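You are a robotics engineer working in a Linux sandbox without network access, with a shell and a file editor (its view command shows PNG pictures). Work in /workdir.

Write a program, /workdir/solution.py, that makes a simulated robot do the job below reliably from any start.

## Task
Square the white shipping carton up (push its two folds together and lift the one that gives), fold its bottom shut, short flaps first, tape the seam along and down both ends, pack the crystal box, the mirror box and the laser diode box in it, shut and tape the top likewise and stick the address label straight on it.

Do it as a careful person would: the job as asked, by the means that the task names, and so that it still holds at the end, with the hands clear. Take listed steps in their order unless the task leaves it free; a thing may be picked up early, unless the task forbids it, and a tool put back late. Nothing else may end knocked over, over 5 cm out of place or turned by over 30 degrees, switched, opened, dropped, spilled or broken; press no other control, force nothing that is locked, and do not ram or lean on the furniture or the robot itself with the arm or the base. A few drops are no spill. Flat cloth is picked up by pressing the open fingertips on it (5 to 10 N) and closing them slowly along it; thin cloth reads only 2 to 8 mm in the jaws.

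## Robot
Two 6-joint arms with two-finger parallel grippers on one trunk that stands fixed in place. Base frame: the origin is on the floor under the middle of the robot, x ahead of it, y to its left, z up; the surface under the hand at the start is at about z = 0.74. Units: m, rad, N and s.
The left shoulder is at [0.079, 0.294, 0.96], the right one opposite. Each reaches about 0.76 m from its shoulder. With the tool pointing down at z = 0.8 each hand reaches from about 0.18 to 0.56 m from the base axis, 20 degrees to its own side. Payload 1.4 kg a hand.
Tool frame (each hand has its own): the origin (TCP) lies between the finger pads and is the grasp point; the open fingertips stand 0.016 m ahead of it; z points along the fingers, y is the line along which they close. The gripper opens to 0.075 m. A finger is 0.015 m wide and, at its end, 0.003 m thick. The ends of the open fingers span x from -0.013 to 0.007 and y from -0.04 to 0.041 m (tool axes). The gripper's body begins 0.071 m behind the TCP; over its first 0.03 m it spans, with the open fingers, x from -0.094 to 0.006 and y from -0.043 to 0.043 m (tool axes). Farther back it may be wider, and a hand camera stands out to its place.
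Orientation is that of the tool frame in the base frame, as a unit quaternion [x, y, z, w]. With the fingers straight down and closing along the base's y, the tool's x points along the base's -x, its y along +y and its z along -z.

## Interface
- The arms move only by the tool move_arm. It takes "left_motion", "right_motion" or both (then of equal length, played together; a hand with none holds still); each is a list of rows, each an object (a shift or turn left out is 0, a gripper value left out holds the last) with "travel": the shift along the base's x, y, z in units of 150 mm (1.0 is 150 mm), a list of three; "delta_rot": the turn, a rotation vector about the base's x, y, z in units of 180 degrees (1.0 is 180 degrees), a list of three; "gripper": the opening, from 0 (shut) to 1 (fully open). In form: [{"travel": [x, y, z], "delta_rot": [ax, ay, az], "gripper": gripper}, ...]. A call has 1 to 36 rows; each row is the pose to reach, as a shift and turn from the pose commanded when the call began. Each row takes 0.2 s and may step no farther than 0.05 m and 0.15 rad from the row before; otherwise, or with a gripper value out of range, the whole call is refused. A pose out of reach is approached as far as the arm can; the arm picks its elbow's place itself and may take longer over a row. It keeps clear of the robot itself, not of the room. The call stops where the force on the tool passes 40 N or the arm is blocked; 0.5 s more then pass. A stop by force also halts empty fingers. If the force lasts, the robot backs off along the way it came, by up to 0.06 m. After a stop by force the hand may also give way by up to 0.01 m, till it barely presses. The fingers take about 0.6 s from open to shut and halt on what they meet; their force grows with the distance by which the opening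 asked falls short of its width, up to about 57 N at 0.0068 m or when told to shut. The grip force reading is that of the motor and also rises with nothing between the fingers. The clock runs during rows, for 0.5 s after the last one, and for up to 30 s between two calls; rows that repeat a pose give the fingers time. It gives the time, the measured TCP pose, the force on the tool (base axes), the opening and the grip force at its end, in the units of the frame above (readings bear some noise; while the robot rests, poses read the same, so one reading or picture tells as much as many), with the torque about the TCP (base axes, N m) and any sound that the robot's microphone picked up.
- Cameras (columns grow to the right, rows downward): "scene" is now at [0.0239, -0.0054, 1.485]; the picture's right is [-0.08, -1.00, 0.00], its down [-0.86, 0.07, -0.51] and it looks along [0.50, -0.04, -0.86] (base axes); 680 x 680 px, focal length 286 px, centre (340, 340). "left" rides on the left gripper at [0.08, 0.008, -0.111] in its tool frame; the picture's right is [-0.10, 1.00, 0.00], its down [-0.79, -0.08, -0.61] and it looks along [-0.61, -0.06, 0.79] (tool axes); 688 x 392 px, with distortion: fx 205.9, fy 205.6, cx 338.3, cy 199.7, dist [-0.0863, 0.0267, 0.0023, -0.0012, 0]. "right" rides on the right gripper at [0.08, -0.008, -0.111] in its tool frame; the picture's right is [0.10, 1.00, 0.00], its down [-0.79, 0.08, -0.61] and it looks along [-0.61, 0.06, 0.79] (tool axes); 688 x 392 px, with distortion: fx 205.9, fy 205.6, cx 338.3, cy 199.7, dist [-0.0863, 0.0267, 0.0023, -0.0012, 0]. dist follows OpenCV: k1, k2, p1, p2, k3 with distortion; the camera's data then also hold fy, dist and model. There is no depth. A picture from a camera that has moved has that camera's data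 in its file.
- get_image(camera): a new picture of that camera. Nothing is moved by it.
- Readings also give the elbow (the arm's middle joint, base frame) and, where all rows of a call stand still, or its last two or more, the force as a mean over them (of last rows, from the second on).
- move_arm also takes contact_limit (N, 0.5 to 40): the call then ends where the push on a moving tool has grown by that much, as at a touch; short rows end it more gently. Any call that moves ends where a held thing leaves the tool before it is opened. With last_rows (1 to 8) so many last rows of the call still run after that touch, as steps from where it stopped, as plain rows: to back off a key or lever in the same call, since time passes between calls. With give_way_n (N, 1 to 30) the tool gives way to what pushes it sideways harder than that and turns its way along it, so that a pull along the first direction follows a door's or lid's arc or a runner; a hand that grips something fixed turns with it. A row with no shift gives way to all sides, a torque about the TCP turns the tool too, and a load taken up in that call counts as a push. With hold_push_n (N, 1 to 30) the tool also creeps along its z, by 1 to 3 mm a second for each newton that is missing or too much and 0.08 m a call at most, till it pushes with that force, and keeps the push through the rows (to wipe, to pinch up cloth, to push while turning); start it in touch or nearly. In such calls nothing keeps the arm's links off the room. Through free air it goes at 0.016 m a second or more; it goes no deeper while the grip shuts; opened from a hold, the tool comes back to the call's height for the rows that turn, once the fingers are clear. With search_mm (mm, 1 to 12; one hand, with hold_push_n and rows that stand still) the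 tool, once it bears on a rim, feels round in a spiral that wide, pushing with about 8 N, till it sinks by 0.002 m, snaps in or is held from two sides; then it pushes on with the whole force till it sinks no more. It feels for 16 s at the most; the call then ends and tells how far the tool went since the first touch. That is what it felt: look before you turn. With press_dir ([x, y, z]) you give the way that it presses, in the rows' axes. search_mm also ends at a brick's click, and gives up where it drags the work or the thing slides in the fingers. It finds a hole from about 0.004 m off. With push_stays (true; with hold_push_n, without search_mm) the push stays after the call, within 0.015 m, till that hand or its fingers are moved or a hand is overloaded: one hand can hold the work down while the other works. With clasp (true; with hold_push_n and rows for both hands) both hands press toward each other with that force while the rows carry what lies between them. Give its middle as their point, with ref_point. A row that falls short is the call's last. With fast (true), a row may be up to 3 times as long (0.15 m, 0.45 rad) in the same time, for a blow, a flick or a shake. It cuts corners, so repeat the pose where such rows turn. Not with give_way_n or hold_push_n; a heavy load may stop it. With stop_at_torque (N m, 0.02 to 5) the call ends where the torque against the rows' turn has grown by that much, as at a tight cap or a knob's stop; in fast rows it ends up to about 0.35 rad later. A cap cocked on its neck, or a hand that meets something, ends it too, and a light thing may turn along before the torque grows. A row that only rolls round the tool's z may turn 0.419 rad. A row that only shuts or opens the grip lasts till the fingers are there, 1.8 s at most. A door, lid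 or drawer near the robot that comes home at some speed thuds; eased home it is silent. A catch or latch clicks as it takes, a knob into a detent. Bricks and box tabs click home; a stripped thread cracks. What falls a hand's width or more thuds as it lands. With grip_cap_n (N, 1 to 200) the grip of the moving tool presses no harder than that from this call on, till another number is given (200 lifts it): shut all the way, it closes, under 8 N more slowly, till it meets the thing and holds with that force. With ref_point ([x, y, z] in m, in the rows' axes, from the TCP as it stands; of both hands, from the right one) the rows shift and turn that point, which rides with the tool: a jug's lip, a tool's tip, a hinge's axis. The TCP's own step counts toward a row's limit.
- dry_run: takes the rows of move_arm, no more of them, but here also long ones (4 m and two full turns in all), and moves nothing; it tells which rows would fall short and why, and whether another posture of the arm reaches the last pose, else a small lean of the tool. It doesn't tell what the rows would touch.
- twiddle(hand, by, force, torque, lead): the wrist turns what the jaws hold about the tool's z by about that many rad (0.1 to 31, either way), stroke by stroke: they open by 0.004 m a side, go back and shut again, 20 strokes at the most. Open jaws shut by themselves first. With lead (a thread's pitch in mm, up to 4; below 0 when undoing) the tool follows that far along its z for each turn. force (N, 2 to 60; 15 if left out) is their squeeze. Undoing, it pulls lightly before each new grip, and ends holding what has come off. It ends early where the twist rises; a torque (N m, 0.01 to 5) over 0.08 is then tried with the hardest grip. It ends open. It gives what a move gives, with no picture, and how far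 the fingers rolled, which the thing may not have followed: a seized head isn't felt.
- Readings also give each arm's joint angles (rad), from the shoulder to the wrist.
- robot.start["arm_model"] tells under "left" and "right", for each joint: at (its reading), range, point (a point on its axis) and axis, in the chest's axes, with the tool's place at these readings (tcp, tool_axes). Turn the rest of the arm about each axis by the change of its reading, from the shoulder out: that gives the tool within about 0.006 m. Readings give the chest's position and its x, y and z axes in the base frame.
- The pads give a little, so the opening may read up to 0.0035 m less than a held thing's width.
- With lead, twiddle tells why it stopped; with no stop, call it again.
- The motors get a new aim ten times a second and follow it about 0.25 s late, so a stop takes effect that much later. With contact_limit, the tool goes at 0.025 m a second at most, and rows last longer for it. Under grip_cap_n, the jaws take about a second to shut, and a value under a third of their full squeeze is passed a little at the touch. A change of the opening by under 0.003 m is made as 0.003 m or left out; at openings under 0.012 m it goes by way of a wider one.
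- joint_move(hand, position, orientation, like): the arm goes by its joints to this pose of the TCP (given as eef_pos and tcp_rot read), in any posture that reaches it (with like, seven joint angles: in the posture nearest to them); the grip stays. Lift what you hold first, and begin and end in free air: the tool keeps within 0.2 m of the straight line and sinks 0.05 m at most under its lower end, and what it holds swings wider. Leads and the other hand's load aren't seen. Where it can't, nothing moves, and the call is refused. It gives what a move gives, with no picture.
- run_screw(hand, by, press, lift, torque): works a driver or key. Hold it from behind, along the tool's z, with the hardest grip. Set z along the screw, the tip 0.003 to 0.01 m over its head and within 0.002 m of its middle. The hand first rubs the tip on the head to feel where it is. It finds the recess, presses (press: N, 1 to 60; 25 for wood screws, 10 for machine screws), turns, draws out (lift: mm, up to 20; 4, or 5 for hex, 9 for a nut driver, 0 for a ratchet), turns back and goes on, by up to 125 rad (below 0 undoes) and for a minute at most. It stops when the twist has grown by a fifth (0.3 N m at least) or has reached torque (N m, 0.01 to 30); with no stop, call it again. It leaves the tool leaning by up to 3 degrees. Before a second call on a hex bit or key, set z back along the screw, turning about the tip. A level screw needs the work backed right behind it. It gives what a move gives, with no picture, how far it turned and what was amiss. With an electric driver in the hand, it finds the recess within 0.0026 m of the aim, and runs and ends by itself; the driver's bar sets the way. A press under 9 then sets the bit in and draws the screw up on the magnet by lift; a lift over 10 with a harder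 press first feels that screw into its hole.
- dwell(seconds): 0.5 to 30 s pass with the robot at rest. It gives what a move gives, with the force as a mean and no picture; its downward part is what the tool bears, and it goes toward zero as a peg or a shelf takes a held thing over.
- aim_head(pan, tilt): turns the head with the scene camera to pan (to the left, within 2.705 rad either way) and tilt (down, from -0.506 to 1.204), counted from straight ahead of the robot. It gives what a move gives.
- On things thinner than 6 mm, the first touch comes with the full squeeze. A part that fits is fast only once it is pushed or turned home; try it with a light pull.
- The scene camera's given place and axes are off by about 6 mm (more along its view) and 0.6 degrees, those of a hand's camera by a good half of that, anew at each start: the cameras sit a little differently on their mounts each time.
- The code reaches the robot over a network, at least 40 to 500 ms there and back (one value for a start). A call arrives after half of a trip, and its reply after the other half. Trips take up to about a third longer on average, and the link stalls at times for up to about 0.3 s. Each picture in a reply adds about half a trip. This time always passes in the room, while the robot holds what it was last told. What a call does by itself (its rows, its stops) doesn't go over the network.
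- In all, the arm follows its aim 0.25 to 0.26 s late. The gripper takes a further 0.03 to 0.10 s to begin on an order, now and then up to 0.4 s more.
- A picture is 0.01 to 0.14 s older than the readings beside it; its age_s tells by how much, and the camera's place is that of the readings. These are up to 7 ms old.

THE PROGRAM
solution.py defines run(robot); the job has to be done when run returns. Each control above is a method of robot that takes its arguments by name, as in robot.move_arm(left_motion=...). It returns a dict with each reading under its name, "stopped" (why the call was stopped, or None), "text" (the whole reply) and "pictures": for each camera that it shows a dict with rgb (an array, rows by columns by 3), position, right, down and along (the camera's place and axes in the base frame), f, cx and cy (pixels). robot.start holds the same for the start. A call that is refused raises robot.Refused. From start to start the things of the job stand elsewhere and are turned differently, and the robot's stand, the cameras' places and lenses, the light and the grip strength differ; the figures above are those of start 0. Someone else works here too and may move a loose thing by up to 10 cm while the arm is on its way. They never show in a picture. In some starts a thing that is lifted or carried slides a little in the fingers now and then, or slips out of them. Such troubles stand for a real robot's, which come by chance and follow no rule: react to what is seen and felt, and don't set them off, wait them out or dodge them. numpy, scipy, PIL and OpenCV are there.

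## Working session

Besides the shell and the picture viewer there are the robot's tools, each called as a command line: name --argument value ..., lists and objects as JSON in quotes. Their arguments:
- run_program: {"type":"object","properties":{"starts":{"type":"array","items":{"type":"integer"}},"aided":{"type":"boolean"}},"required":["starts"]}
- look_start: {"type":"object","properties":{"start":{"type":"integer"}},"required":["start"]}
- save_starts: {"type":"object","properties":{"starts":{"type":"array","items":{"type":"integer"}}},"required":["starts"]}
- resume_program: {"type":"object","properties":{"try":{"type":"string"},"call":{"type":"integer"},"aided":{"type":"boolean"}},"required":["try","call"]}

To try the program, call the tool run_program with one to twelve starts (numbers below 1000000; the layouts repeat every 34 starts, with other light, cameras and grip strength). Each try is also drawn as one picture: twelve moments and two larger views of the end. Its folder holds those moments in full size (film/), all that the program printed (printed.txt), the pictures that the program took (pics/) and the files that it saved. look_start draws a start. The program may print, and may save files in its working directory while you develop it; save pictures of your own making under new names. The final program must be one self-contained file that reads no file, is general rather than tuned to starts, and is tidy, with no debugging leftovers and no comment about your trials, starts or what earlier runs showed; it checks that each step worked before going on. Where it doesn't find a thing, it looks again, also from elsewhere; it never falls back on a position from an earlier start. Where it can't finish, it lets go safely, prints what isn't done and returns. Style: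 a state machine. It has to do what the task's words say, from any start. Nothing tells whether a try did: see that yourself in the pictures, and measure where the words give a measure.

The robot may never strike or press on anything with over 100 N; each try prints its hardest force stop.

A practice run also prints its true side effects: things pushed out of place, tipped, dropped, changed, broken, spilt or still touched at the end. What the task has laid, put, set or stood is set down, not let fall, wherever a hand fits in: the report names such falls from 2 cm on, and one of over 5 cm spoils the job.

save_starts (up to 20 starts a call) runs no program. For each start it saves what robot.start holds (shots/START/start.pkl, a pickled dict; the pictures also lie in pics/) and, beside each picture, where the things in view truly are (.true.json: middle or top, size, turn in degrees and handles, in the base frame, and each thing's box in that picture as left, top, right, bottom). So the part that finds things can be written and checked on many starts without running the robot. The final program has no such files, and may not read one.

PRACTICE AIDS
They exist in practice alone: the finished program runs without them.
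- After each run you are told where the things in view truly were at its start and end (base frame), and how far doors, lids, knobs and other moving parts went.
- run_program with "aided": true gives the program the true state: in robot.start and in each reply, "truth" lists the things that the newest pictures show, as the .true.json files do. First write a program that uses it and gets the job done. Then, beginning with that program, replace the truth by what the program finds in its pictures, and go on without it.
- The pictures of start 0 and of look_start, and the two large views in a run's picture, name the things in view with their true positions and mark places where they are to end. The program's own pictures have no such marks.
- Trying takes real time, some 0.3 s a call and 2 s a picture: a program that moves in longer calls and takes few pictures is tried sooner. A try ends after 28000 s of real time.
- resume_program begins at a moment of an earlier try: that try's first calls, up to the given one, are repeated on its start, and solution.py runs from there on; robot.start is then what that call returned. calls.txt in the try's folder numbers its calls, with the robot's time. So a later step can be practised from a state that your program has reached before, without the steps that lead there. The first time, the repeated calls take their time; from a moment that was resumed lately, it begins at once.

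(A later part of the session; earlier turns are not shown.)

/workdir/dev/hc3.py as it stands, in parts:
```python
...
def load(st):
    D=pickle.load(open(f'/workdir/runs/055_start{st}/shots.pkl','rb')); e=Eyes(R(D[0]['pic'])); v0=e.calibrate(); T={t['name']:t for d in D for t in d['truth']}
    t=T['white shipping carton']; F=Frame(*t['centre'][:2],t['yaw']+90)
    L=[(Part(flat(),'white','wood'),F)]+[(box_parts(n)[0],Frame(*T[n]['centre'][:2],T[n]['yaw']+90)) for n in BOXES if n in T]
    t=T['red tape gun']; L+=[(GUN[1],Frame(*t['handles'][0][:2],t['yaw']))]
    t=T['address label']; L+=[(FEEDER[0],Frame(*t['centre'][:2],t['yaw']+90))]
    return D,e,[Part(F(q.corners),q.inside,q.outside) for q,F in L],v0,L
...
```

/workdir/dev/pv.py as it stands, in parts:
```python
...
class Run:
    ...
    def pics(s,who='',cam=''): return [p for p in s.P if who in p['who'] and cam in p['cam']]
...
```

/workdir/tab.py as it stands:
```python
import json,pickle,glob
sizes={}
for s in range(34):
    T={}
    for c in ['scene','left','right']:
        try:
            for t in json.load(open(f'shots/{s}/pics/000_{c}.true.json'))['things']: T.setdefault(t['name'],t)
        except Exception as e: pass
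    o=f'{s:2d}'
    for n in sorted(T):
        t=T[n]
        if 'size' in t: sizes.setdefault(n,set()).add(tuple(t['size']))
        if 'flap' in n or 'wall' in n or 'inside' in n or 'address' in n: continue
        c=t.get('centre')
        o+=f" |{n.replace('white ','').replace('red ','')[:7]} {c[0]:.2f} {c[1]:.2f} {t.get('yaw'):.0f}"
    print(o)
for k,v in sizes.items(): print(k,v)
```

```bash
cd /workdir/dev; for f in e4 e5 e9 e10 e11 e15 e16 e17 e18; do echo "#### $f"; cat $f.py; done; ls /workdir/runs | tr '\n' ' '; cat sheet.py
```

```text
#### e4
def run(robot):
    b=Bot(robot)
    b.move(left=[(b.cmd['left'][0]+[0,.03,.03],),(b.cmd['left'][0]+[0,.05,.1],)],right=[(b.cmd['right'][0]+[0,0,.03],),(b.cmd['right'][0]+[0,0,.1],)])
    b.look('scene'); tr(b); t=b.truth['carton']; C=np.array(t['centre']); C[2]=.815; M=rot(Z,t['yaw']+90)
    OUT={'left':1,'right':-1}
    def poses(C,a,sq,off=np.array([0,0,.025]),th0=68):
        o={}
        for h,s in SIDE.items():
            R=clasp_R(M,s,th0-a,52,OUT[h]); p=C+M@(rot([0,1,0],a)@off+[0,s*(.112-sq),0])
            o[h]=(p-R[:,2]*.016,R,.05)
        return o
    def play(L,**k): b.move(**{h:[x[h] for x in L] for h in HANDS},**k); tr(b)
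    play([poses(C+.06*Z,0,-.04),poses(C,0,-.03)]); b.look('scene')
    play([poses(C,0,.022)],v=.008); b.look('scene')
    low=lambda a:.075*np.cos(np.radians(a))+.127*np.sin(np.radians(a))
    cen=lambda a,lift:np.array([C[0],C[1],.74+low(a)+lift])
    play([poses(cen(a,.015),a,.022) for a in (0,15,30,45)],v=.015,w=.07); b.look('scene')
    play([poses(cen(a,.015),a,.022) for a in (60,75,90)],v=.015,w=.07); b.look('scene')
    play([poses(cen(90,-.002),90,.022)],v=.006)
    play([poses(cen(90,-.002),90,-.04)],v=.01); b.look('scene')
#### e5
def run(robot):
    b=Bot(robot)
    b.move(left=[(b.cmd['left'][0]+[0,.03,.03],),(b.cmd['left'][0]+[0,.05,.1],),([.3,.3,.98],ori(0,10))],right=[(b.cmd['right'][0]+[0,0,.03],),(b.cmd['right'][0]+[0,0,.15],),([.3,-.3,1.0],ori(0,30,0))])
    b.look('scene'); tr(b); t=b.truth['carton']; C=np.array(t['centre']); C[2]=.74; yaw=t['yaw']+90; M=rot(Z,yaw)
    hinge=C+M@[-.05,0,.154]
    R=ori(yaw,60,-90)
    b.move(right=[(hinge+M@[-.11,0,.03],R,.06),(hinge+M@[-.06,0,.0],)],v=.02); b.look('scene'); tr(b)
    b.go('right',hinge-R[:,2]*.052,R,0.,v=.008,hold=3); tr(b); b.look('scene')
    b.go('right',[.33,-.104,.97],ori(yaw,40,-90),v=.015,w=.06); tr(b)
    b.go('right',[.40,-.104,1.02],ori(yaw,20,-90),v=.015,w=.06); tr(b); b.look('scene')
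    b.go('right',[.49,-.11,1.01],ori(30,22,-90),v=.015,w=.06); tr(b); b.look('scene')
    b.go('right',[.50,-.11,.98],ori(30,14,-90),v=.006,w=.06); tr(b)
    b.go('right',[.505,-.11,.965],ori(30,10,-90),v=.006,w=.06); tr(b); b.look('scene')
    b.go('right',None,None,.04,hold=3); tr(b)
    b.go('right',[.48,-.125,1.04],ori(30,30,-90),v=.02); tr(b); b.look('scene')
#### e9
def run(robot):
    b=Bot(robot); b.verbose=False
    def loc():
        b.look('scene')
        t=b.truth['carton']; M=rot(Z,t['yaw']+90); C=np.array(t['centre'])+M@[.0765,0,0]; C[2]=.915; return C,M
    C,M=loc()
    def S(h,x,z,th,g,y=.08,f=-1):
        s=SIDE[h]
        return at(C+M@[.075+x,s*y,z],M@rot([0,1,0],-th)@ori(-90*s,35),[.006,f*s*g/2,.016],g)
    both=lambda L:{h:[S(h,*a) for a in L] for h in HANDS}
    X=-.04; D=-.014
    b.move(**both([(X,.075,20,.075,.095)]))
    b.track(**both([(X,z,20,.075) for z in (.035,.005,D,D)]),tag='down',gain=.9)
    b.track(**both([(X,D,24,.064),(X,D,28,.056),(X,D,34,.05),(X,D,42,.045),(X,D,48,.04)]),keep=True,tag='bend'); b.look('scene')
    b.track(**both([(-.028,.024,48,.046,.08,1),(-.036,.02,35,.06,.08,1),(-.04,.012,22,.07,.08,1),(-.04,.003,10,.07,.08,1),(-.04,0,5,.07,.08,1)]),keep=True,tag='flat'); b.look('scene')
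#### e10
def run(robot):
    b=Bot(robot); b.verbose=False
    def loc():
        b.look('scene')
        t=b.truth['carton']; M=rot(Z,t['yaw']+90); C=np.array(t['centre'])+M@[.0765,0,0]; C[2]=.92; return C,M
    C,M=loc()
    def P(h,x,y,z,th=0,tilt=33):
        return at(C+M@[x,y,z],M@rot([0,1,0],-th)@ori(-90*SIDE[h],tilt),[.003,0,.016],0)
    def arc(h,s,a,off=0,r=.056,th=0):
        a=np.radians(a); return P(h,s*(.08-r*np.sin(a)+off*np.cos(a)),0,r*np.cos(a)+off*np.sin(a)+.002,th)
    b.move(left=[P('left',-.05,.17,.06,25),P('left',-.13,.15,.05,25),P('left',-.11,0,-.015,25)],right=[P('right',.03,-.1,.1,10),P('right',.11,-.06,.09,10),arc('right',1,0,.04,th=10)])
    b.track(left=[P('left',-.09,0,-.015,25),P('left',-.08,0,-.015,25)],right=[arc('right',1,a,th=10) for a in (-10,10,25,40,55,70,85,95,100)],tag='far'); b.look('scene')
    b.move(left=[P('left',-.11,0,-.015,25),arc('left',-1,0,.04,th=10)],right=[(b.pose('right')[0]+.07*Z,),P('right',.11,0,.06)],v=.02,tag='up'); C,M=loc()
    b.move(right=[P('right',.11,0,-.02)])
    b.track(right=[P('right',.098,0,-.02),P('right',.088,0,-.02)],left=[arc('left',-1,a,th=10) for a in (-15,5,20,35,50,65,80,95,100)],tag='near'); b.look('scene')
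    b.move(right=[P('right',.11,0,-.02),P('right',.11,-.05,.07),([.35,-.42,.98],ori(0,0),.075)],left=[(b.pose('left')[0]+.07*Z,),(b.pose('left')[0]+[0,.1,.07],),([.3,.3,.98],ori(0,10))],v=.03,tag='up'); C,M=loc()
#### e11
def run(robot):
    b=Bot(robot); b.verbose=False
    def loc():
        b.look('scene')
        t=b.truth['carton']; M=rot(Z,t['yaw']+90); C=np.array(t['centre'])+M@[.0765,0,0]; C[2]=.915; return C,M
    C,M=loc()
    def A(x,z,th,g,y=.072,f=-1):
        return at(C+M@[.075+x,y,z],M@rot([0,1,0],-th)@ori(-90,46),[.006,f*g/2,.016],g)
    def F(be,th,g,r=.058,y=.065):
        return A(-r*np.sin(np.radians(be)),r*np.cos(np.radians(be))+.003,th,g,y,1)
    def B(x,y,z,th=0):
        return at(C+M@[x,y,z],M@rot([0,1,0],-th)@ori(90,38),[.005,0,.016],0)
    b.move(left=[A(-.025,.075,25,.075,.09)],right=[B(-.025,-.085,.09)])
    D=-.008; H=B(-.025,-.062,-.008)
    b.track(left=[A(-.025,z,25,.075) for z in (.04,.01,D,D)],right=[B(-.025,-.062,z) for z in (.04,.01,-.008,-.008)],tag='down')
    b.track(left=[A(-.015,D,32,.052),A(-.007,D,38,.03),A(-.003,-.005,44,.014),A(-.002,-.003,52,.008),A(-.002,-.003,58,.008)],right=[H],keep=True,tag='bend'); b.look('scene')
    b.track(left=[F(57,56,.012,.03),F(60,54,.016),F(66,35,.035),F(75,20,.035),F(85,10,.03),F(92,10,.02),F(97,10,.02)],right=[H],keep=True,tag='flat'); b.look('scene')
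    b.move(right=[B(-.03,-.07,.05),B(-.03,-.09,.11),B(-.11,-.09,.11),B(-.10,-.05,.06)])
    def N(be,r=.06):
        return B(-.078+r*np.sin(np.radians(be)),-.04,r*np.cos(np.radians(be))+.003,20)
    b.track(right=[N(be) for be in (0,15,30,45,60,75,90,95)],tag='near'); b.look('scene')
    b.track(left=[A(-.053,-.004,10,.045,.065,1),A(-.053,-.004,0,.045,.065,1),A(-.053,-.008,-5,.045,.065,1)],keep=True,tag='span'); b.look('scene')
    b.move(right=[B(-.03,-.07,.06),B(-.03,-.15,.1)]); b.look('scene')
#### e15
def run(robot):
    b=Bot(robot); b.verbose=False
    b.look('scene'); t=b.truth['carton']; M=rot(Z,t['yaw']+90); C=np.array(t['centre'])+M@[.0765,0,0]; C[2]=.919; T=M[:,1]
    p,R=b.pose('right'); pc,Rc=b.cmd['right']; dp=pc-p; dR=Rc@R.T
    def G(y,z,e,**k):
        p,R,_=tool(C+y*T+z*Z,T,e); b.go('right',p+dp,dR@R,v=.008,w=.05,tag=f'{y},{z},{e}',**k)
        p,R=b.pose('right'); print(y,z,e,np.round(M.T@(p+R@TG.T@(ROLLER-[GX,0,-.004])-C)*1e3),b.force('right'),b.r['right_moment'],b.r.get('sounds',''),[k for k in b.r if not k.startswith(('left','right','chest','head','time','text','pict','truth','stopped'))])
    G(-.13,-.06,108); G(-.09,-.06,108); G(-.08,-.06,108)
    G(-.08,-.02,108); G(-.085,.02,108); G(-.1,.04,108); G(-.09,.045,105); b.look('left')
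    G(-.08,.02,100); G(-.07,-.02,95); G(-.05,-.03,90); b.look('left'); G(-.02,-.03,85); G(0,-.03,85); b.look('left'); b.look('scene')
    G(0,.03,85); G(0,.08,85); b.look('left'); b.look('scene'); G(-.1,.08,100); b.look('left'); b.look('scene')
#### e16
def run(robot):
    b=Bot(robot); b.verbose=False; M,C,T,G=setup(b)
    G(-.16,.06,100); G(-.095,.05,90,x=.035)
    for x in (.035,.03,.025,.02,.015,.01):
        G(-.095,.03,90,x=x);G(-.095,.0125,90,6,x=x)
        if b.r.get('heard'): break
    b.look('left')
    for z in (.03,.05,.06,.07,.08,.09,.1,.12):
        G(-.095,z,90,x=.0)
        if 'snap' in str(b.r.get('heard')): break
    b.look('left'); G(-.04,.04,90)
    for f in (1,2,3,3.5,4,5,6):
        G(-.04,.0125,90,f)
        if b.r.get('heard'): break
    G(-.03,.0125,90,5);b.look('left'); G(-.01,.02,100);G(.01,.022,110); G(.02,.022,120); G(.02,.022,128); G(.025,.022,135);b.look('left'); G(.025,.022,135,3); G(.025,.03,140,3); b.look('left'); G(0,.05,110); b.look('scene')
#### e17
def run(robot):
    b=Bot(robot); b.verbose=False; M,C,T,G=setup(b)
    G(.0,.06,95)
    L=lambda y,z:(C+M@[0,y,z],M@ori(-90,60),.075)
    b.move(left=[L(.11,.06),L(.18,.03),L(.17,-.07),L(.125,-.07)],v=.02)
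    d=np.array([.05,-.2,0])
    b.move(left=[(b.cmd['left'][0]+d,rot(Z,-8)@b.cmd['left'][1])],right=[(b.cmd['right'][0]+d,)],v=.008)
    M,C,T,G=setup(b); print(C,T)
    G(.03,.05,90); G(.03,.029,90,5)
    b.move(left=[(b.cmd['left'][0]+[0,.08,.0],),([.62,.1,.86],ori(-75,60),.075)]); b.look('left')
    G(.05,.029,75,5); G(.08,.028,60,5); G(.1,.025,50,5); b.look('left'); b.look('scene'); G(.115,.02,40,4); G(.125,.0,30,1); b.look('left'); G(.125,-.02,25,0); G(.125,-.045,20,0); b.look('left'); b.look('scene')
    G(.135,-.045,35); G(.14,-.045,50); b.look('left'); G(.15,-.045,65); b.look('left'); G(.16,-.045,80); b.look('left'); b.look('scene'); G(.2,.05,80); b.look('left'); b.look('scene')
#### e18
def run(robot):
    b=Bot(robot); b.verbose=False
    b.move(right=[([.36,-.62,1.04],ori(20,35)),([.33,-.62,.97],ori(45,10))]); b.look('right')
    b.move(right=[([.36,-.63,.93],ori(45,15))]); b.look('right')
002_start1 004_start1 005_start1 006_start1 007_start1 008_start20 009_start20 010_start20 011_start20 012_start20 013_start20 014_start20 015_start20 016_start20 017_start20 018_start20 019_start20 020_start20 021_start20 022_start20 023_start20 024_start20 025_start20 026_start20 027_start20 028_start20 029_start20 030_start20 031_start20 032_start20 033_start20 034_start20 035_start20 036_start20 037_start20 038_start20 039_start20 040_start20 041_start20 042_start20 043_start20 044_start20 045_start20 046_start20 047_start20 048_start20 049_start20 050_start20 051_start20 052_start20 053_start20 054_start0 054_start1 054_start10 054_start11 054_start2 054_start3 054_start4 054_start5 054_start6 054_start7 054_start8 054_start9 055_start0 055_start10 055_start11 055_start20 055_start5 055_start6 056_start0 056_start11 056_start18 056_start9 import sys,glob,os
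from PIL import Image, ImageDraw
# sheet.py run pattern lastN [cols] [crop] [scale]
runs=sorted(glob.glob('/workdir/runs/*'),key=lambda d:int(os.path.basename(d).split('_')[0]))
run=runs[-1] if sys.argv[1]=='last' else [r for r in runs if os.path.basename(r).startswith(sys.argv[1])][-1]
fs=[]
for p in sys.argv[2].split(','): fs+=glob.glob(run+'/pics/*'+p+'.png')
fs=sorted(set(fs),key=lambda f:int(os.path.basename(f).split('_')[0]))
a=sys.argv[3]; fs=fs[-int(a):] if ':' not in a else eval('fs['+a+']')
cols=int(sys.argv[4]) if len(sys.argv)>4 else 3
crop=eval(sys.argv[5]) if len(sys.argv)>5 and sys.argv[5]!='-' else (180,180,560,450)
sc=float(sys.argv[6]) if len(sys.argv)>6 else 1
w,h=int((crop[2]-crop[0])*sc),int((crop[3]-crop[1])*sc)
W=Image.new('RGB',(w*cols,h*((len(fs)+cols-1)//cols)))
for i,f in enumerate(fs):
    im=Image.open(f)
    if 'scene' in f: im=im.crop(crop)
    else: im=im.rotate(180); cw=min(688,int(392*w/h)); im=im.crop((344-cw//2,0,344+cw//2,392))
    im=im.resize((w,h),Image.LANCZOS); ImageDraw.Draw(im).text((3,3),os.path.basename(f)[:-4],fill=(255,0,255)); W.paste(im,((i%cols)*w,(i//cols)*h))
W.save('/workdir/pics/a.png'); print(run,len(fs),W.size)
```

```bash
cd /workdir; python3 tab.py 2>&1 | cut -c1-230 | head -40; cat runs/056_start0/log.txt | cut -c1-220 | tail -40
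```

```text
 0 |crystal 0.47 0.18 37 |label f 0.61 0.14 -89 |laser d 0.33 0.14 22 |mirror  0.45 0.09 26 |shippin 0.44 -0.12 -103
 1 |crystal 0.32 0.25 158 |label f 0.61 0.10 -108 |laser d 0.31 0.02 83 |mirror  0.47 0.15 129 |tape gu 0.47 -0.45 19 |shippin 0.48 -0.11 -76
 2 |crystal 0.49 0.11 2 |label f 0.59 -0.12 -139 |laser d 0.35 -0.09 -66 |leaflet 0.45 -0.64 -136 |mirror  0.48 -0.05 -175
 3 |crystal 0.42 0.20 -83 |laser d 0.47 0.29 -76 |mirror  0.51 0.11 -53
 4 |crystal 0.37 0.12 -167 |label f 0.55 0.13 -103 |laser d 0.46 0.25 -8 |mirror  0.28 -0.00 -119
 5 |crystal 0.31 0.12 116 |label f 0.53 0.17 -90 |laser d 0.38 0.33 46 |mirror  0.42 0.13 -150 |shippin 0.41 -0.04 -90
 6 |crystal 0.38 0.24 105 |label f 0.60 0.16 -103 |laser d 0.31 0.13 -134 |mirror  0.39 0.12 -168 |shippin 0.49 -0.07 -97
 7 |crystal 0.40 0.22 116 |label f 0.63 0.11 -88 |laser d 0.51 0.28 -29 |mirror  0.42 0.33 -42 |tape gu 0.48 -0.47 33 |shippin 0.38 -0.10 -75
 8 |crystal 0.42 0.29 -51 |label f 0.58 0.12 -83 |laser d 0.36 0.19 -13 |mirror  0.34 0.07 -61 |shippin 0.45 -0.09 -88
 9 |crystal 0.35 0.26 -124 |label f 0.47 0.23 -89 |laser d 0.26 0.19 9 |leaflet 0.70 -0.01 -98 |mirror  0.54 0.34 -179 |shippin 0.32 0.01 -84
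10 |crystal 0.46 0.28 -68 |label f 0.61 0.18 -65 |laser d 0.36 0.20 -74 |mirror  0.45 0.17 85 |shippin 0.45 -0.04 -84
11 |crystal 0.37 0.24 -42 |label f 0.68 0.13 -120 |laser d 0.40 0.08 -15 |mirror  0.53 0.13 144 |tape gu 0.50 -0.46 24 |shippin 0.45 -0.10 -61
12 |crystal 0.44 0.26 11 |label f 0.60 0.15 -72 |laser d 0.44 0.13 172 |mirror  0.35 0.08 -89 |tape gu 0.47 -0.48 24
13 |crystal 0.40 0.21 -114 |label f 0.62 0.12 -111 |laser d 0.34 0.06 -13 |mirror  0.48 0.13 23
14 |crystal 0.29 0.22 78 |label f 0.56 0.15 -97 |laser d 0.23 0.04 -24 |mirror  0.38 0.07 -153 |tape gu 0.42 -0.45 5 |shippin 0.35 -0.10 -78
15 |crystal 0.38 0.18 -33 |label f 0.44 0.32 -95 |laser d 0.23 0.19 171 |mirror  0.25 0.40 21 |tape gu 0.34 -0.36 -10 |shippin 0.31 -0.03 -68
16 |crystal 0.36 -0.05 149 |label f 0.62 0.17 -90 |laser d 0.44 0.24 61 |mirror  0.46 0.10 -125
17 |crystal 0.45 0.23 172 |label f 0.65 0.21 -103 |laser d 0.37 0.33 4 |mirror  0.36 0.20 110 |shippin 0.45 0.01 -61
18 |crystal 0.50 0.32 172 |label f 0.53 0.16 -91 |laser d 0.35 0.20 -171 |mirror  0.41 0.10 162 |shippin 0.45 -0.11 16
19 |crystal 0.38 0.08 -38 |label f 0.65 0.10 -90 |laser d 0.48 0.21 -70 |mirror  0.51 0.04 -86 |tape gu 0.54 -0.45 17
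20 |crystal 0.32 0.21 171 |label f 0.60 0.12 -105 |laser d 0.46 0.20 42 |mirror  0.37 0.12 -10 |shippin 0.41 -0.11 -88
21 |crystal 0.46 0.38 -109 |label f 0.47 0.21 -92 |laser d 0.24 0.26 -59 |leaflet 0.68 -0.01 -92 |mirror  0.35 0.24 -78 |shippin 0.34 -0.02 -62
22 |crystal 0.34 0.06 5 |label f 0.57 0.24 -89 |laser d 0.40 0.18 -122 |mirror  0.47 0.06 162
23 |crystal 0.35 0.32 160 |label f 0.56 0.26 -91 |laser d 0.28 0.20 -55 |leaflet 0.68 -0.06 -87 |mirror  0.44 0.24 -12 |shippin 0.40 -0.00 -113
24 |crystal 0.34 0.31 72 |label f 0.52 0.17 -76 |laser d 0.23 0.18 152 |mirror  0.39 0.20 -175 |shippin 0.32 0.00 -69
25 |crystal 0.40 0.15 -160 |label f 0.71 0.10 -83 |laser d 0.50 0.27 18 |mirror  0.55 0.17 -31
26 |crystal 0.47 0.25 133 |label f 0.61 0.08 -111 |laser d 0.33 0.06 -135 |mirror  0.31 0.16 -72 |tape gu 0.51 -0.51 -13 |shippin 0.43 -0.15 -80
27 |crystal 0.45 0.30 -175 |label f 0.61 0.12 -94 |laser d 0.40 0.11 3 |mirror  0.32 0.20 174
28 |crystal 0.42 0.22 -127 |label f 0.70 0.12 -98 |laser d 0.42 0.09 -60 |mirror  0.56 0.13 83
29 |crystal 0.40 0.27 -15 |label f 0.63 0.08 -97 |laser d 0.39 0.07 -96 |mirror  0.52 0.24 -128 |tape gu 0.46 -0.41 -9 |shippin 0.39 -0.16 -10
30 |crystal 0.41 0.22 -165 |label f 0.63 0.09 -103 |laser d 0.43 0.10 -30 |mirror  0.33 0.18 -108 |tape gu 0.45 -0.48 4 |shippin 0.46 -0.09 -83
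31 |crystal 0.36 0.35 121 |label f 0.45 0.21 -77 |laser d 0.27 0.23 53 |mirror  0.58 0.30 22 |tape gu 0.39 -0.36 5 |shippin 0.37 -0.02 -74
32 |crystal 0.41 0.09 -82 |label f 0.59 0.13 -126 |laser d 0.32 0.11 7 |mirror  0.45 0.20 65
33 |crystal 0.47 -0.04 -64 |laser d 0.55 0.16 34 |leaflet 0.54 -0.51 -135 |mirror  0.41 0.02 141 |tape gu 0.17 -0.48 -16
address label {(0.076, 0.114, 0.0)}
crystal box {(0.04, 0.085, 0.035)}
label feeder {(0.12, 0.118, 0.075)}
laser diode box {(0.045, 0.065, 0.03)}
mirror box {(0.05, 0.05, 0.035)}
white shipping carton {(0.22, 0.101, 0.004)}
  ? find_gun (0.396,-0.452,250.1)
== slide_flat bottom call 61 t 88 | C[0.437, -0.125, 0.742] y-103 t0 w2
  ? find_flat (0.420,-0.197,-12.7)
  63 [92] slide_flat:887 l e[3,-5,8] a2 F[0,0,-2] g0 m0 r e[-1,0,2] a0 F[0,0,-1] g0 m41   | C[0.437, -0.125, 0.742] y-103 t0 w2
  64 [94] slide_flat:888 l e[-7,5,-18] a3 F[0,0,5] g0 m24 r e[2,1,3] a0 F[0,0,-2] g0 m60   | C[0.437, -0.125, 0.742] y-103 t0 w2
  65 [96] slide_flat:890 l e[-2,0,2] a0 F[0,0,-5] g0 m25 r e[-5,0,6] a1 F[1,0,-10] g0 m59   | C[0.437, -0.125, 0.742] y-103 t0 w2
  66 [98] slide_flat:891 l e[0,-17,2] a3 F[0,2,-5] g0 m54 r e[-2,-18,7] a4 F[1,2,-9] g0 m65   | C[0.419, -0.091, 0.742] y-91 t0 w2
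  67 [101] slide_flat:892 l e[-1,1,-4] a0 F[0,0,1] g0 m40 r e[-1,0,-4] a0 F[0,0,2] g0 m38   | C[0.419, -0.089, 0.742] y-91 t0 w2
  68 [104] home:729<slide_flat:893 l e[-1,-1,3] a0 F[0,0,-3] g0 m14 r e[1,2,-3] a0 F[0,0,2] g0 m9   | C[0.419, -0.089, 0.742] y-91 t0 w2
== slide_flat bottom call 68 t 104 | C[0.419, -0.089, 0.742] y-91 t0 w2
  ? find_flat (0.418,-0.163,-0.2)
  70 [108] slide_flat:887 l e[0,0,3] a1 F[0,0,-1] g0 m30 r e[2,-1,1] a0 F[0,0,0] g0 m41   | C[0.419, -0.089, 0.742] y-91 t0 w2
  71 [110] slide_flat:888 l e[-1,-2,4] a0 F[0,0,-1] g0 m43 r e[0,0,2] a0 F[0,0,-1] g0 m63   | C[0.419, -0.089, 0.742] y-91 t0 w2
  72 [111] slide_flat:890 l e[-5,2,2] a1 F[1,0,-6] g0 m44 r e[-5,-1,7] a1 F[1,0,-10] g0 m62   | C[0.419, -0.089, 0.742] y-91 t0 w2
  73 [113] slide_flat:891 l e[0,-13,2] a2 F[0,1,-5] g0 m51 r e[-2,-16,6] a4 F[1,2,-10] g0 m62   | C[0.419, -0.089, 0.742] y-91 t0 w2
  74 [115] slide_flat:892 l e[-1,2,-5] a1 F[0,0,1] g0 m37 r e[-2,-2,-4] a0 F[0,0,2] g0 m39   | C[0.419, -0.089, 0.742] y-91 t0 w2
  75 [119] home:729<slide_flat:893 l e[0,1,0] a0 F[0,0,0] g0 m14 r e[0,1,-2] a1 F[0,0,1] g0 m9   | C[0.419, -0.089, 0.742] y-91 t0 w2
== slide_flat bottom call 75 t 119 | C[0.419, -0.089, 0.742] y-91 t0 w2
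  ? find_flat (0.418,-0.162,-0.1)
  77 [123] slide_flat:887 l e[1,-4,2] a0 F[0,0,0] g0 m30 r e[-3,-2,3] a0 F[1,0,-2] g0 m41   | C[0.419, -0.089, 0.742] y-91 t0 w2
  78 [124] slide_flat:888 l e[0,-1,4] a0 F[0,0,-1] g0 m44 r e[1,-1,2] a0 F[0,0,-1] g0 m63   | C[0.419, -0.089, 0.742] y-91 t0 w2
  79 [126] slide_flat:890 l e[-5,4,3] a2 F[1,0,-6] g0 m44 r e[-5,-1,6] a1 F[1,0,-10] g0 m62   | C[0.419, -0.089, 0.743] y-91 t0 w2
  80 [128] slide_flat:891 l e[-1,-12,2] a2 F[0,1,-5] g0 m51 r e[-2,-16,6] a4 F[1,2,-10] g0 m62   | C[0.419, -0.088, 0.742] y-91 t0 w2
  81 [130] slide_flat:892 l e[-1,0,-3] a1 F[0,0,1] g0 m36 r e[-1,-2,-2] a0 F[0,0,1] g0 m39   | C[0.418, -0.088, 0.742] y-90 t0 w2
  82 [133] home:729<slide_flat:893 l e[-1,-3,2] a0 F[0,1,-2] g0 m14 r e[-1,5,-1] a0 F[0,-1,1] g0 m9   | C[0.418, -0.088, 0.742] y-90 t0 w2
== slide_flat bottom call 82 t 133 | C[0.418, -0.088, 0.742] y-90 t0 w2
  ? find_flat (0.418,-0.162,-0.0)
== square_up bottom call 83 t 133 | C[0.418, -0.088, 0.742] y-90 t0 w2
  ? find_flat (0.418,-0.162,-0.1)
  85 [137] square_up:910 l e[0,-1,1] a0 F[0,0,0] g0 m52 r e[-1,1,1] a0 F[0,0,-1] g75 m22   | C[0.418, -0.088, 0.742] y-90 t0 w2
  86 [139] square_up:911 l e[0,1,3] a1 F[0,-1,-2] g0 m52 r e[0,0,4] a0 F[0,0,-2] g75 m46   | C[0.418, -0.088, 0.742] y-90 t0 w2
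  87 [141] square_up:912 l e[0,2,2] a0 F[0,-1,-1] g0 m53 r e[4,-19,4] a3 F[1,3,-3] g75 m41   | C[0.418, -0.088, 0.742] y-90 t0 w2
  89 [150] square_up:913 r e[4,-8,8] a3 F[0,2,-4] g75 m18   | C[0.42, -0.074, 0.744] y-90 t1 w89
  90 [151] square_up:914 l e[2,6,-6] a2 F[0,-2,0] g0 m30 r e[2,-4,3] a2 F[0,1,-2] g75 m19   | C[0.419, -0.079, 0.744] y-90 t1 w89
  91 [156] square_up:915 r e[-1,-45,11] a9 F[0,7,-9] g75 m3   | C[0.417, -0.078, 0.749] y-92 t4 w135
  92 [160] square_up:916 r e[0,0,1] a0 F[0,0,-1] g75 m31   | C[0.414, -0.078, 0.746] y-90 t2 w81
  93 [162] square_up:917 l e[-3,-1,-4] a1 F[0,1,2] g0 m43 r e[-1,1,-4] a1 F[0,-1,2] g75 m19   | C[0.412, -0.078, 0.742] y-89 t0 w79
  94 [164] home:729<square_up:918 l e[2,-1,-1] a0 F[0,0,1] g0 m14 r e[1,-1,-3] a1 F[0,0,2] g75 m9   | C[0.412, -0.078, 0.742] y-89 t0 w79
== stand_up bottom call 94 t 164 | C[0.412, -0.078, 0.742] y-89 t0 w79
END C[0.412, -0.078, 0.742] y-89 t0 w79 {'left': [-0.8, 1.4, -0.8, 5.3, 3.6, 1.0, 21.4, -3.6, -0.9], 'right': [-0.1, -1.5, 1.1, -2.8, 0.7, 0.3, -6.9, -2.7, -3.1]}
```

```bash
cd /workdir; ls runs/033_start20; cat dev/r1.py dev/x1.py | cut -c1-260; grep -l "ori(-90,65)\|tilt=65\|,65)" dev/*.py runs/*/*.py 2>/dev/null; python3 - <<'E'
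import pickle
P=pickle.load(open('/workdir/runs/056_start0/pics.pkl','rb'))
for k,t in P[-1]['truth'].items():
    if 'carton' in k: print(t)
E
```

```text
calls.txt
cmds.txt
film
film.png
pics
printed.txt
solution.py
for f in ('00_base','10_kin'): exec(open(f'/workdir/src/{f}.py').read())
p,R=np.array([.4,-.1,.9]),ori(60,40,30); q=joints('right',p,R); p1,R1=tool_pose('right',q); print(abs(p1-p).max(),abs(R1-R).max())
TIP=[.003,0,.016]
def ops(F):
    o={}
    o['short']=[(h,at(F(0,SIDE[h]*y,z),F.R@ori(-90*SIDE[h],30),TIP)) for h in HANDS for y,z in ((.15,.06),(.11,.058),(.053,0),(.053,.07))]
    o['back']=[(h,at(F(0,SIDE[h]*y,-.015),F.R@ori(-90*SIDE[h],45),TIP)) for h in HANDS for y in (.113,.14)]
    o['keel']=[('right',at(F(-.03,y,z),F.R@ori(96,47,180),[-.0535,0,-.0275])) for y,z in ((-.05,.11),(0,-.005))]
    P=lambda s,be,r,y,t:('left',at(F(s*(.0765-r*sin(be)),y,r*cos(be)),F.R@rot(Y,-s*be)@ori(-90,t),TIP))
    o['far']=[P(1,0,.055,.15,65),P(1,0,.045,.075,65),P(1,75,.045,.075,65),P(1,38,.05,.15,65)]
    o['near']=[P(-1,0,.055,.15,80),P(-1,0,.045,.075,80),P(-1,75,.045,.075,80),P(-1,38,.05,.15,80)]
    o['near65']=[P(-1,0,.055,.15,65),P(-1,0,.045,.075,65),P(-1,75,.045,.075,65),P(-1,38,.05,.15,65)]
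    o['press']=[(h,at(F(SIDE[h]*x,SIDE[h]*.025,z),F.R@ori(-90*SIDE[h],45),TIP)) for h in HANDS for x,z in ((.08,.07),(.02,0),(.07,.11))]
    return o
for z in (.917,.843):
  for x,y,a in ((.39,-.06,0),(.39,-.1,0),(.42,-.06,0),(.42,-.1,0),(.42,-.14,0),(.39,-.14,0),(.42,-.1,10),(.42,-.1,-10),(.36,-.16,0),(.36,-.16,-20)):
    print(z,x,y,a,{k:int(np.degrees(min(margin(h,*w) for h,w in v))) for k,v in ops(Frame(x,y,a,z)).items()})
print('tip')
for tau in (50,60,70):
  for f0 in (60,75,90):
    for x0,x1,y in ((.42,.42,-.1),(.45,.42,-.1),(.42,.42,-.05)):
      m=[]
      for h in HANDS:
        s=SIDE[h]; mm=[]
        for f,c in ((0,[x0,y,.866]),(30,[(2*x0+x1)/3,y,.905]),(60,[(x0+2*x1)/3,y,.89]),(90,[x1,y,.818])):
            Q=rot(Y,f); mm.append(int(np.degrees(margin(h,*at(np.array(c)+Q@[-.02,s*.112,0],Q@rot(Y,-f0)@ori(-90*s,tau),[-.01,0,.016])))))
        m.append(mm)
      print(tau,f0,x0,x1,y,m)

import pickle
def run(robot):
    a=Arms(robot); D=[]
    def shot(cam):
        r=robot.get_image(camera=cam); D.append(dict(cam=cam,pic=r['pictures'][cam],truth=r.get('truth'),read={k:v for k,v in a.last.items() if k.startswith(('left_','right_','chest','head'))},aim=dict(a.aim)))
    robot.aim_head(pan=-.2,tilt=1.1)
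    HOME={'left':([.24,.31,1.0],ori(0,5),OPEN),'right':([.22,-.48,1.0],ori(-45,5),OPEN)}
    a.move(**{h:[HOME[h]] for h in HANDS},hold=1); shot('scene')
    P=[(.36,.2,.93,-30,15,0),(.35,.08,.90,-90,45,0),(.38,-.03,.92,-90,20,0),(.33,-.05,.92,0,5,0),(.33,.1,.88,-45,10,0),(.40,.02,.88,-40,35,-70),(.40,.02,.88,-40,35,60),(.30,.12,.95,-90,55,0),(.42,.15,.9,-110,20,0),(.28,.0,.9,-30,0,0),(.36,.2,.93,-30,15,0)]
    for h in HANDS:
        s=SIDE[h]
        for x,y,z,yaw,pi,ro in P:
            w=([x,y if s>0 else -.2-y,z],ori(s*yaw,pi,s*ro),OPEN)
            if margin(h,*w)<.03: continue
            a.move(**{h:[w]},by_joints=True,hold=1); shot(h)
        a.move(**{h:[HOME[h]]},by_joints=True)
    pickle.dump(D,open('shots.pkl','wb'))
dev/e17.py
dev/r1.py
runs/033_start20/solution.py
runs/044_start20/solution.py
runs/045_start20/solution.py
{'name': 'white shipping carton', 'centre': [0.418, -0.088, 0.742], 'size': [0.22, 0.101, 0.004], 'yaw': -90.0, 'tilt': 0, 'foot_top_z': [0.74, 0.743]}
{'name': 'white shipping carton inside', 'top': [0.374, -0.087, 0.818], 'size': [0.208, 0.138], 'yaw': -90.0}
{'name': 'white shipping carton front bottom flap', 'centre': [0.329, -0.087, 0.742], 'handles': [[0.3, -0.051, 0.742]], 'moves': 'turns', 'axis': [0.01, 1.0, 0.0], 'pivot': [0.368, -0.087, 0.742], 'now': 0.0, 'shut_open': [90.0, 0.0]}
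{'name': 'white shipping carton left bottom flap', 'centre': [0.334, -0.052, 0.748], 'handles': [[0.304, -0.076, 0.749]], 'moves': 'turns', 'axis': [-0.01, -1.0, 0.03], 'pivot': [0.372, -0.052, 0.748], 'now': 0.0, 'shut_open': [90.0, 0.0]}
{'name': 'white shipping carton back bottom flap', 'centre': [0.328, -0.237, 0.751], 'handles': [[0.298, -0.272, 0.751]], 'moves': 'turns', 'axis': [-0.01, -1.0, 0.0], 'pivot': [0.366, -0.237, 0.751], 'now': 0.0, 'shut_open': [90.0, 0.0]}
{'name': 'white shipping carton left wall', 'centre': [0.419, -0.053, 0.748], 'moves': 'turns', 'axis': [-1.0, 0.01, 0.0], 'pivot': [0.418, -0.128, 0.749], 'now': 2.0, 'shut_open': [90.0, 0.0]}
{'name': 'white shipping carton back wall', 'centre': [0.417, -0.238, 0.751], 'moves': 'turns', 'axis': [-1.0, 0.01, 0.0], 'pivot': [0.416, -0.348, 0.749], 'now': 178.0, 'shut_open': [90.0, 0.0]}
{'name': 'white shipping carton left top flap', 'centre': [0.504, -0.053, 0.748], 'handles': [[0.533, -0.054, 0.748]], 'moves': 'turns', 'axis': [0.01, 1.0, -0.03], 'pivot': [0.465, -0.053, 0.748], 'now': 0.0, 'shut_open': [90.0, 0.0]}
{'name': 'white shipping carton front top flap', 'centre': [0.523, -0.145, 0.742], 'handles': [[0.552, -0.152, 0.742]], 'moves': 'turns', 'axis': [-0.23, -0.97, 0.0], 'pivot': [0.486, -0.137, 0.742], 'now': 0.0, 'shut_open': [90.0, 0.0]}
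{'name': 'white shipping carton back top flap', 'centre': [0.506, -0.238, 0.751], 'handles': [[0.536, -0.239, 0.751]], 'moves': 'turns', 'axis': [0.01, 1.0, 0.0], 'pivot': [0.468, -0.238, 0.751], 'now': 0.0, 'shut_open': [90.0, 0.0]}
{'name': 'white shipping carton right wall', 'centre': [0.417, -0.273, 0.744], 'moves': 'turns', 'axis': [-1.0, 0.01, 0.0], 'pivot': [0.417, -0.198, 0.743], 'now': 2.0, 'shut_open': [90.0, 0.0]}
{'name': 'white shipping carton right bottom flap', 'centre': [0.332, -0.272, 0.744], 'handles': [[0.302, -0.248, 0.744]], 'moves': 'turns', 'axis': [0.01, 1.0, -0.03], 'pivot': [0.37, -0.272, 0.744], 'now': -0.0, 'shut_open': [90.0, 0.0]}
{'name': 'white shipping carton right top flap', 'centre': [0.502, -0.274, 0.744], 'handles': [[0.531, -0.274, 0.744]], 'moves': 'turns', 'axis': [-0.01, -1.0, 0.03], 'pivot': [0.463, -0.273, 0.744], 'now': -0.0, 'shut_open': [90.0, 0.0]}
```

```bash
cd /workdir; for r in 033 034 035; do echo "### $r"; sed -n '/^def run/,$p' runs/${r}_start20/solution.py | cut -c1-250; done; tail -32 runs/033_start20/printed.txt | cut -c1-190
```

```text
### 033
def run(robot):
    b=Bot(robot); b.verbose=False
    def loc():
        b.look('scene')
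        t=b.truth['carton']; M=rot(Z,t['yaw']+90); C=np.array(t['centre'])+M@[.0765,0,0]; C[2]=.915; return C,M
    C,M=loc()
    def A(x,y,z,th=0,g=0,f=0,tilt=35):
        return at(C+M@[x,y,z],M@rot([0,1,0],-th)@ori(-90,tilt),[.003,f*g/2,.016],g)
    def P(s,be,g,r=.045,y=.07,dz=0):
        return A(s*(.0765-r*np.sin(np.radians(be))),y,r*np.cos(np.radians(be))+.002+dz,s*be,g,tilt=65)
    b.move(left=[A(0,.1,.05),A(0,.15,.06,tilt=50),P(1,0,.05,.06,.15)],tag='out')
    b.track(left=[P(1,0,.05,.055,.12),P(1,0,.05),P(1,0,.05)],tag='in')
    b.move(left=[(None,None,0)],hold=5,grip_cap_n=20,tag='pinch'); b.look('scene')
    b.track(left=[P(1,be,None or 0,dz=-.003) for be in (12,24,36,48,58,66)],keep=True,limit=.035,tag='bend'); b.look('scene')
    p,R=b.pose('right'); b.move(right=[(p+[-.005,-.03,.05],),(p+[-.005,-.12,.1],)],v=.02,tag='keelout')
    b.track(left=[P(1,be,0) for be in (52,42,38)],keep=True,tag='back')
    b.move(left=[P(1,38,.03)],hold=3,tag='open')
    b.move(left=[P(1,38,.03,.06,.15)],v=.015,tag='out'); C,M=loc()
    b.move(left=[P(-1,0,.05,.06,.15)],tag='out')
    b.track(left=[P(-1,0,.05,.055,.12),P(-1,0,.05),P(-1,0,.05)],tag='in')
    b.move(left=[(None,None,0)],hold=5,tag='pinch')
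    b.track(left=[P(-1,be,0,dz=-.003) for be in (12,24,36,48,58,66)],keep=True,limit=.035,tag='bend'); b.look('scene')
### 034
def run(robot):
    b=Bot(robot); b.verbose=False
    def loc():
        b.look('scene')
        t=b.truth['carton']; M=rot(Z,t['yaw']+90); C=np.array(t['centre'])+M@[.0765,0,0]; C[2]=.915; return C,M
    C,M=loc()
    def A(x,y,z,th=0,g=0,f=0,tilt=35):
        return at(C+M@[x,y,z],M@rot([0,1,0],-th)@ori(-90,tilt),[.003,f*g/2,.016],g)
    def P(s,be,g,r=.045,y=.075,dz=0):
        return A(s*(.0765-r*np.sin(np.radians(be))),y,r*np.cos(np.radians(be))+.002+dz,s*be,g,tilt=80)
    b.move(left=[P(-1,0,.05,.055,.15)],tag='out')
    b.track(left=[P(-1,0,.05,.05,.12),P(-1,0,.05),P(-1,0,.05)],tag='in')
    b.move(left=[(None,None,0)],hold=5,tag='pinch')
    b.track(left=[P(-1,be,0,dz=-.001) for be in (15,30,45,58,66,52,38)],keep=True,limit=.03,tag='bend')
    b.move(left=[P(-1,36,.03)],hold=3,tag='open')
    b.move(left=[P(-1,36,.03,.05,.15)],v=.015,tag='out'); C,M=loc()
    b.move(left=[A(0,.1,.11,0,.075,tilt=50),A(0,.02,.1,0,.075,tilt=30)],right=[([.36,-.2,1.04],ori(80,47,90),0),([.33,-.25,1.04],ori(40,30,0),0)])
    b.track(left=[A(0,.02,z,0,.075,tilt=30) for z in (.08,.06,.05)]+[A(0,.02,z,0,g,tilt=30) for z,g in ((.04,.065),(.03,.055),(.02,.045),(.01,.04),(0,.04),(0,.04))],tag='press'); b.look('scene')
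### 035
def run(robot):
    b=Bot(robot); b.verbose=False
    def loc():
        b.look('scene')
        t=b.truth['carton']; M=rot(Z,t['yaw']+90); C=np.array(t['centre'])+M@[.0765,0,0]; C[2]=.915; return C,M
    C,M=loc()
    def A(h,x,y,z,th=0,g=0,f=0,tilt=45):
        return at(C+M@[x,y,z],M@rot([0,1,0],-th)@ori(-90*SIDE[h],tilt),[.003,f*g/2,.016],g)
    def F(h,be,r=.058,off=0):
        s=SIDE[h]; a=np.radians(be)
        return A(h,s*(.078-r*np.sin(a)+off*np.cos(a)),s*.025,r*np.cos(a)+.004+off*np.sin(a))
    b.move(left=[A('left',0,.15,.1,tilt=60),A('left',.07,.05,.11),F('left',25,off=.025)],right=[([.36,-.2,1.04],ori(80,47,90),0),([.33,-.17,1.05],ori(75,45,0),0),F('right',25,off=.03)])
    b.track(**{h:[F(h,25,off=.015)]+[F(h,be) for be in (30,45,60,72,84,92,94)] for h in HANDS},limit=.035,tag='press'); b.look('scene')
    b.track(left=[A('left',.02,.025,.0,8,.04,1),A('left',.02,.025,-.002,0,.04,1),A('left',.02,.025,-.004,-4,.04,1)],keep=True,limit=.045,tag='span')
    p,R=b.pose('right'); b.move(right=[(p+[0,-.02,.04],),(p+[0,-.12,.08],)]); b.look('scene')
```

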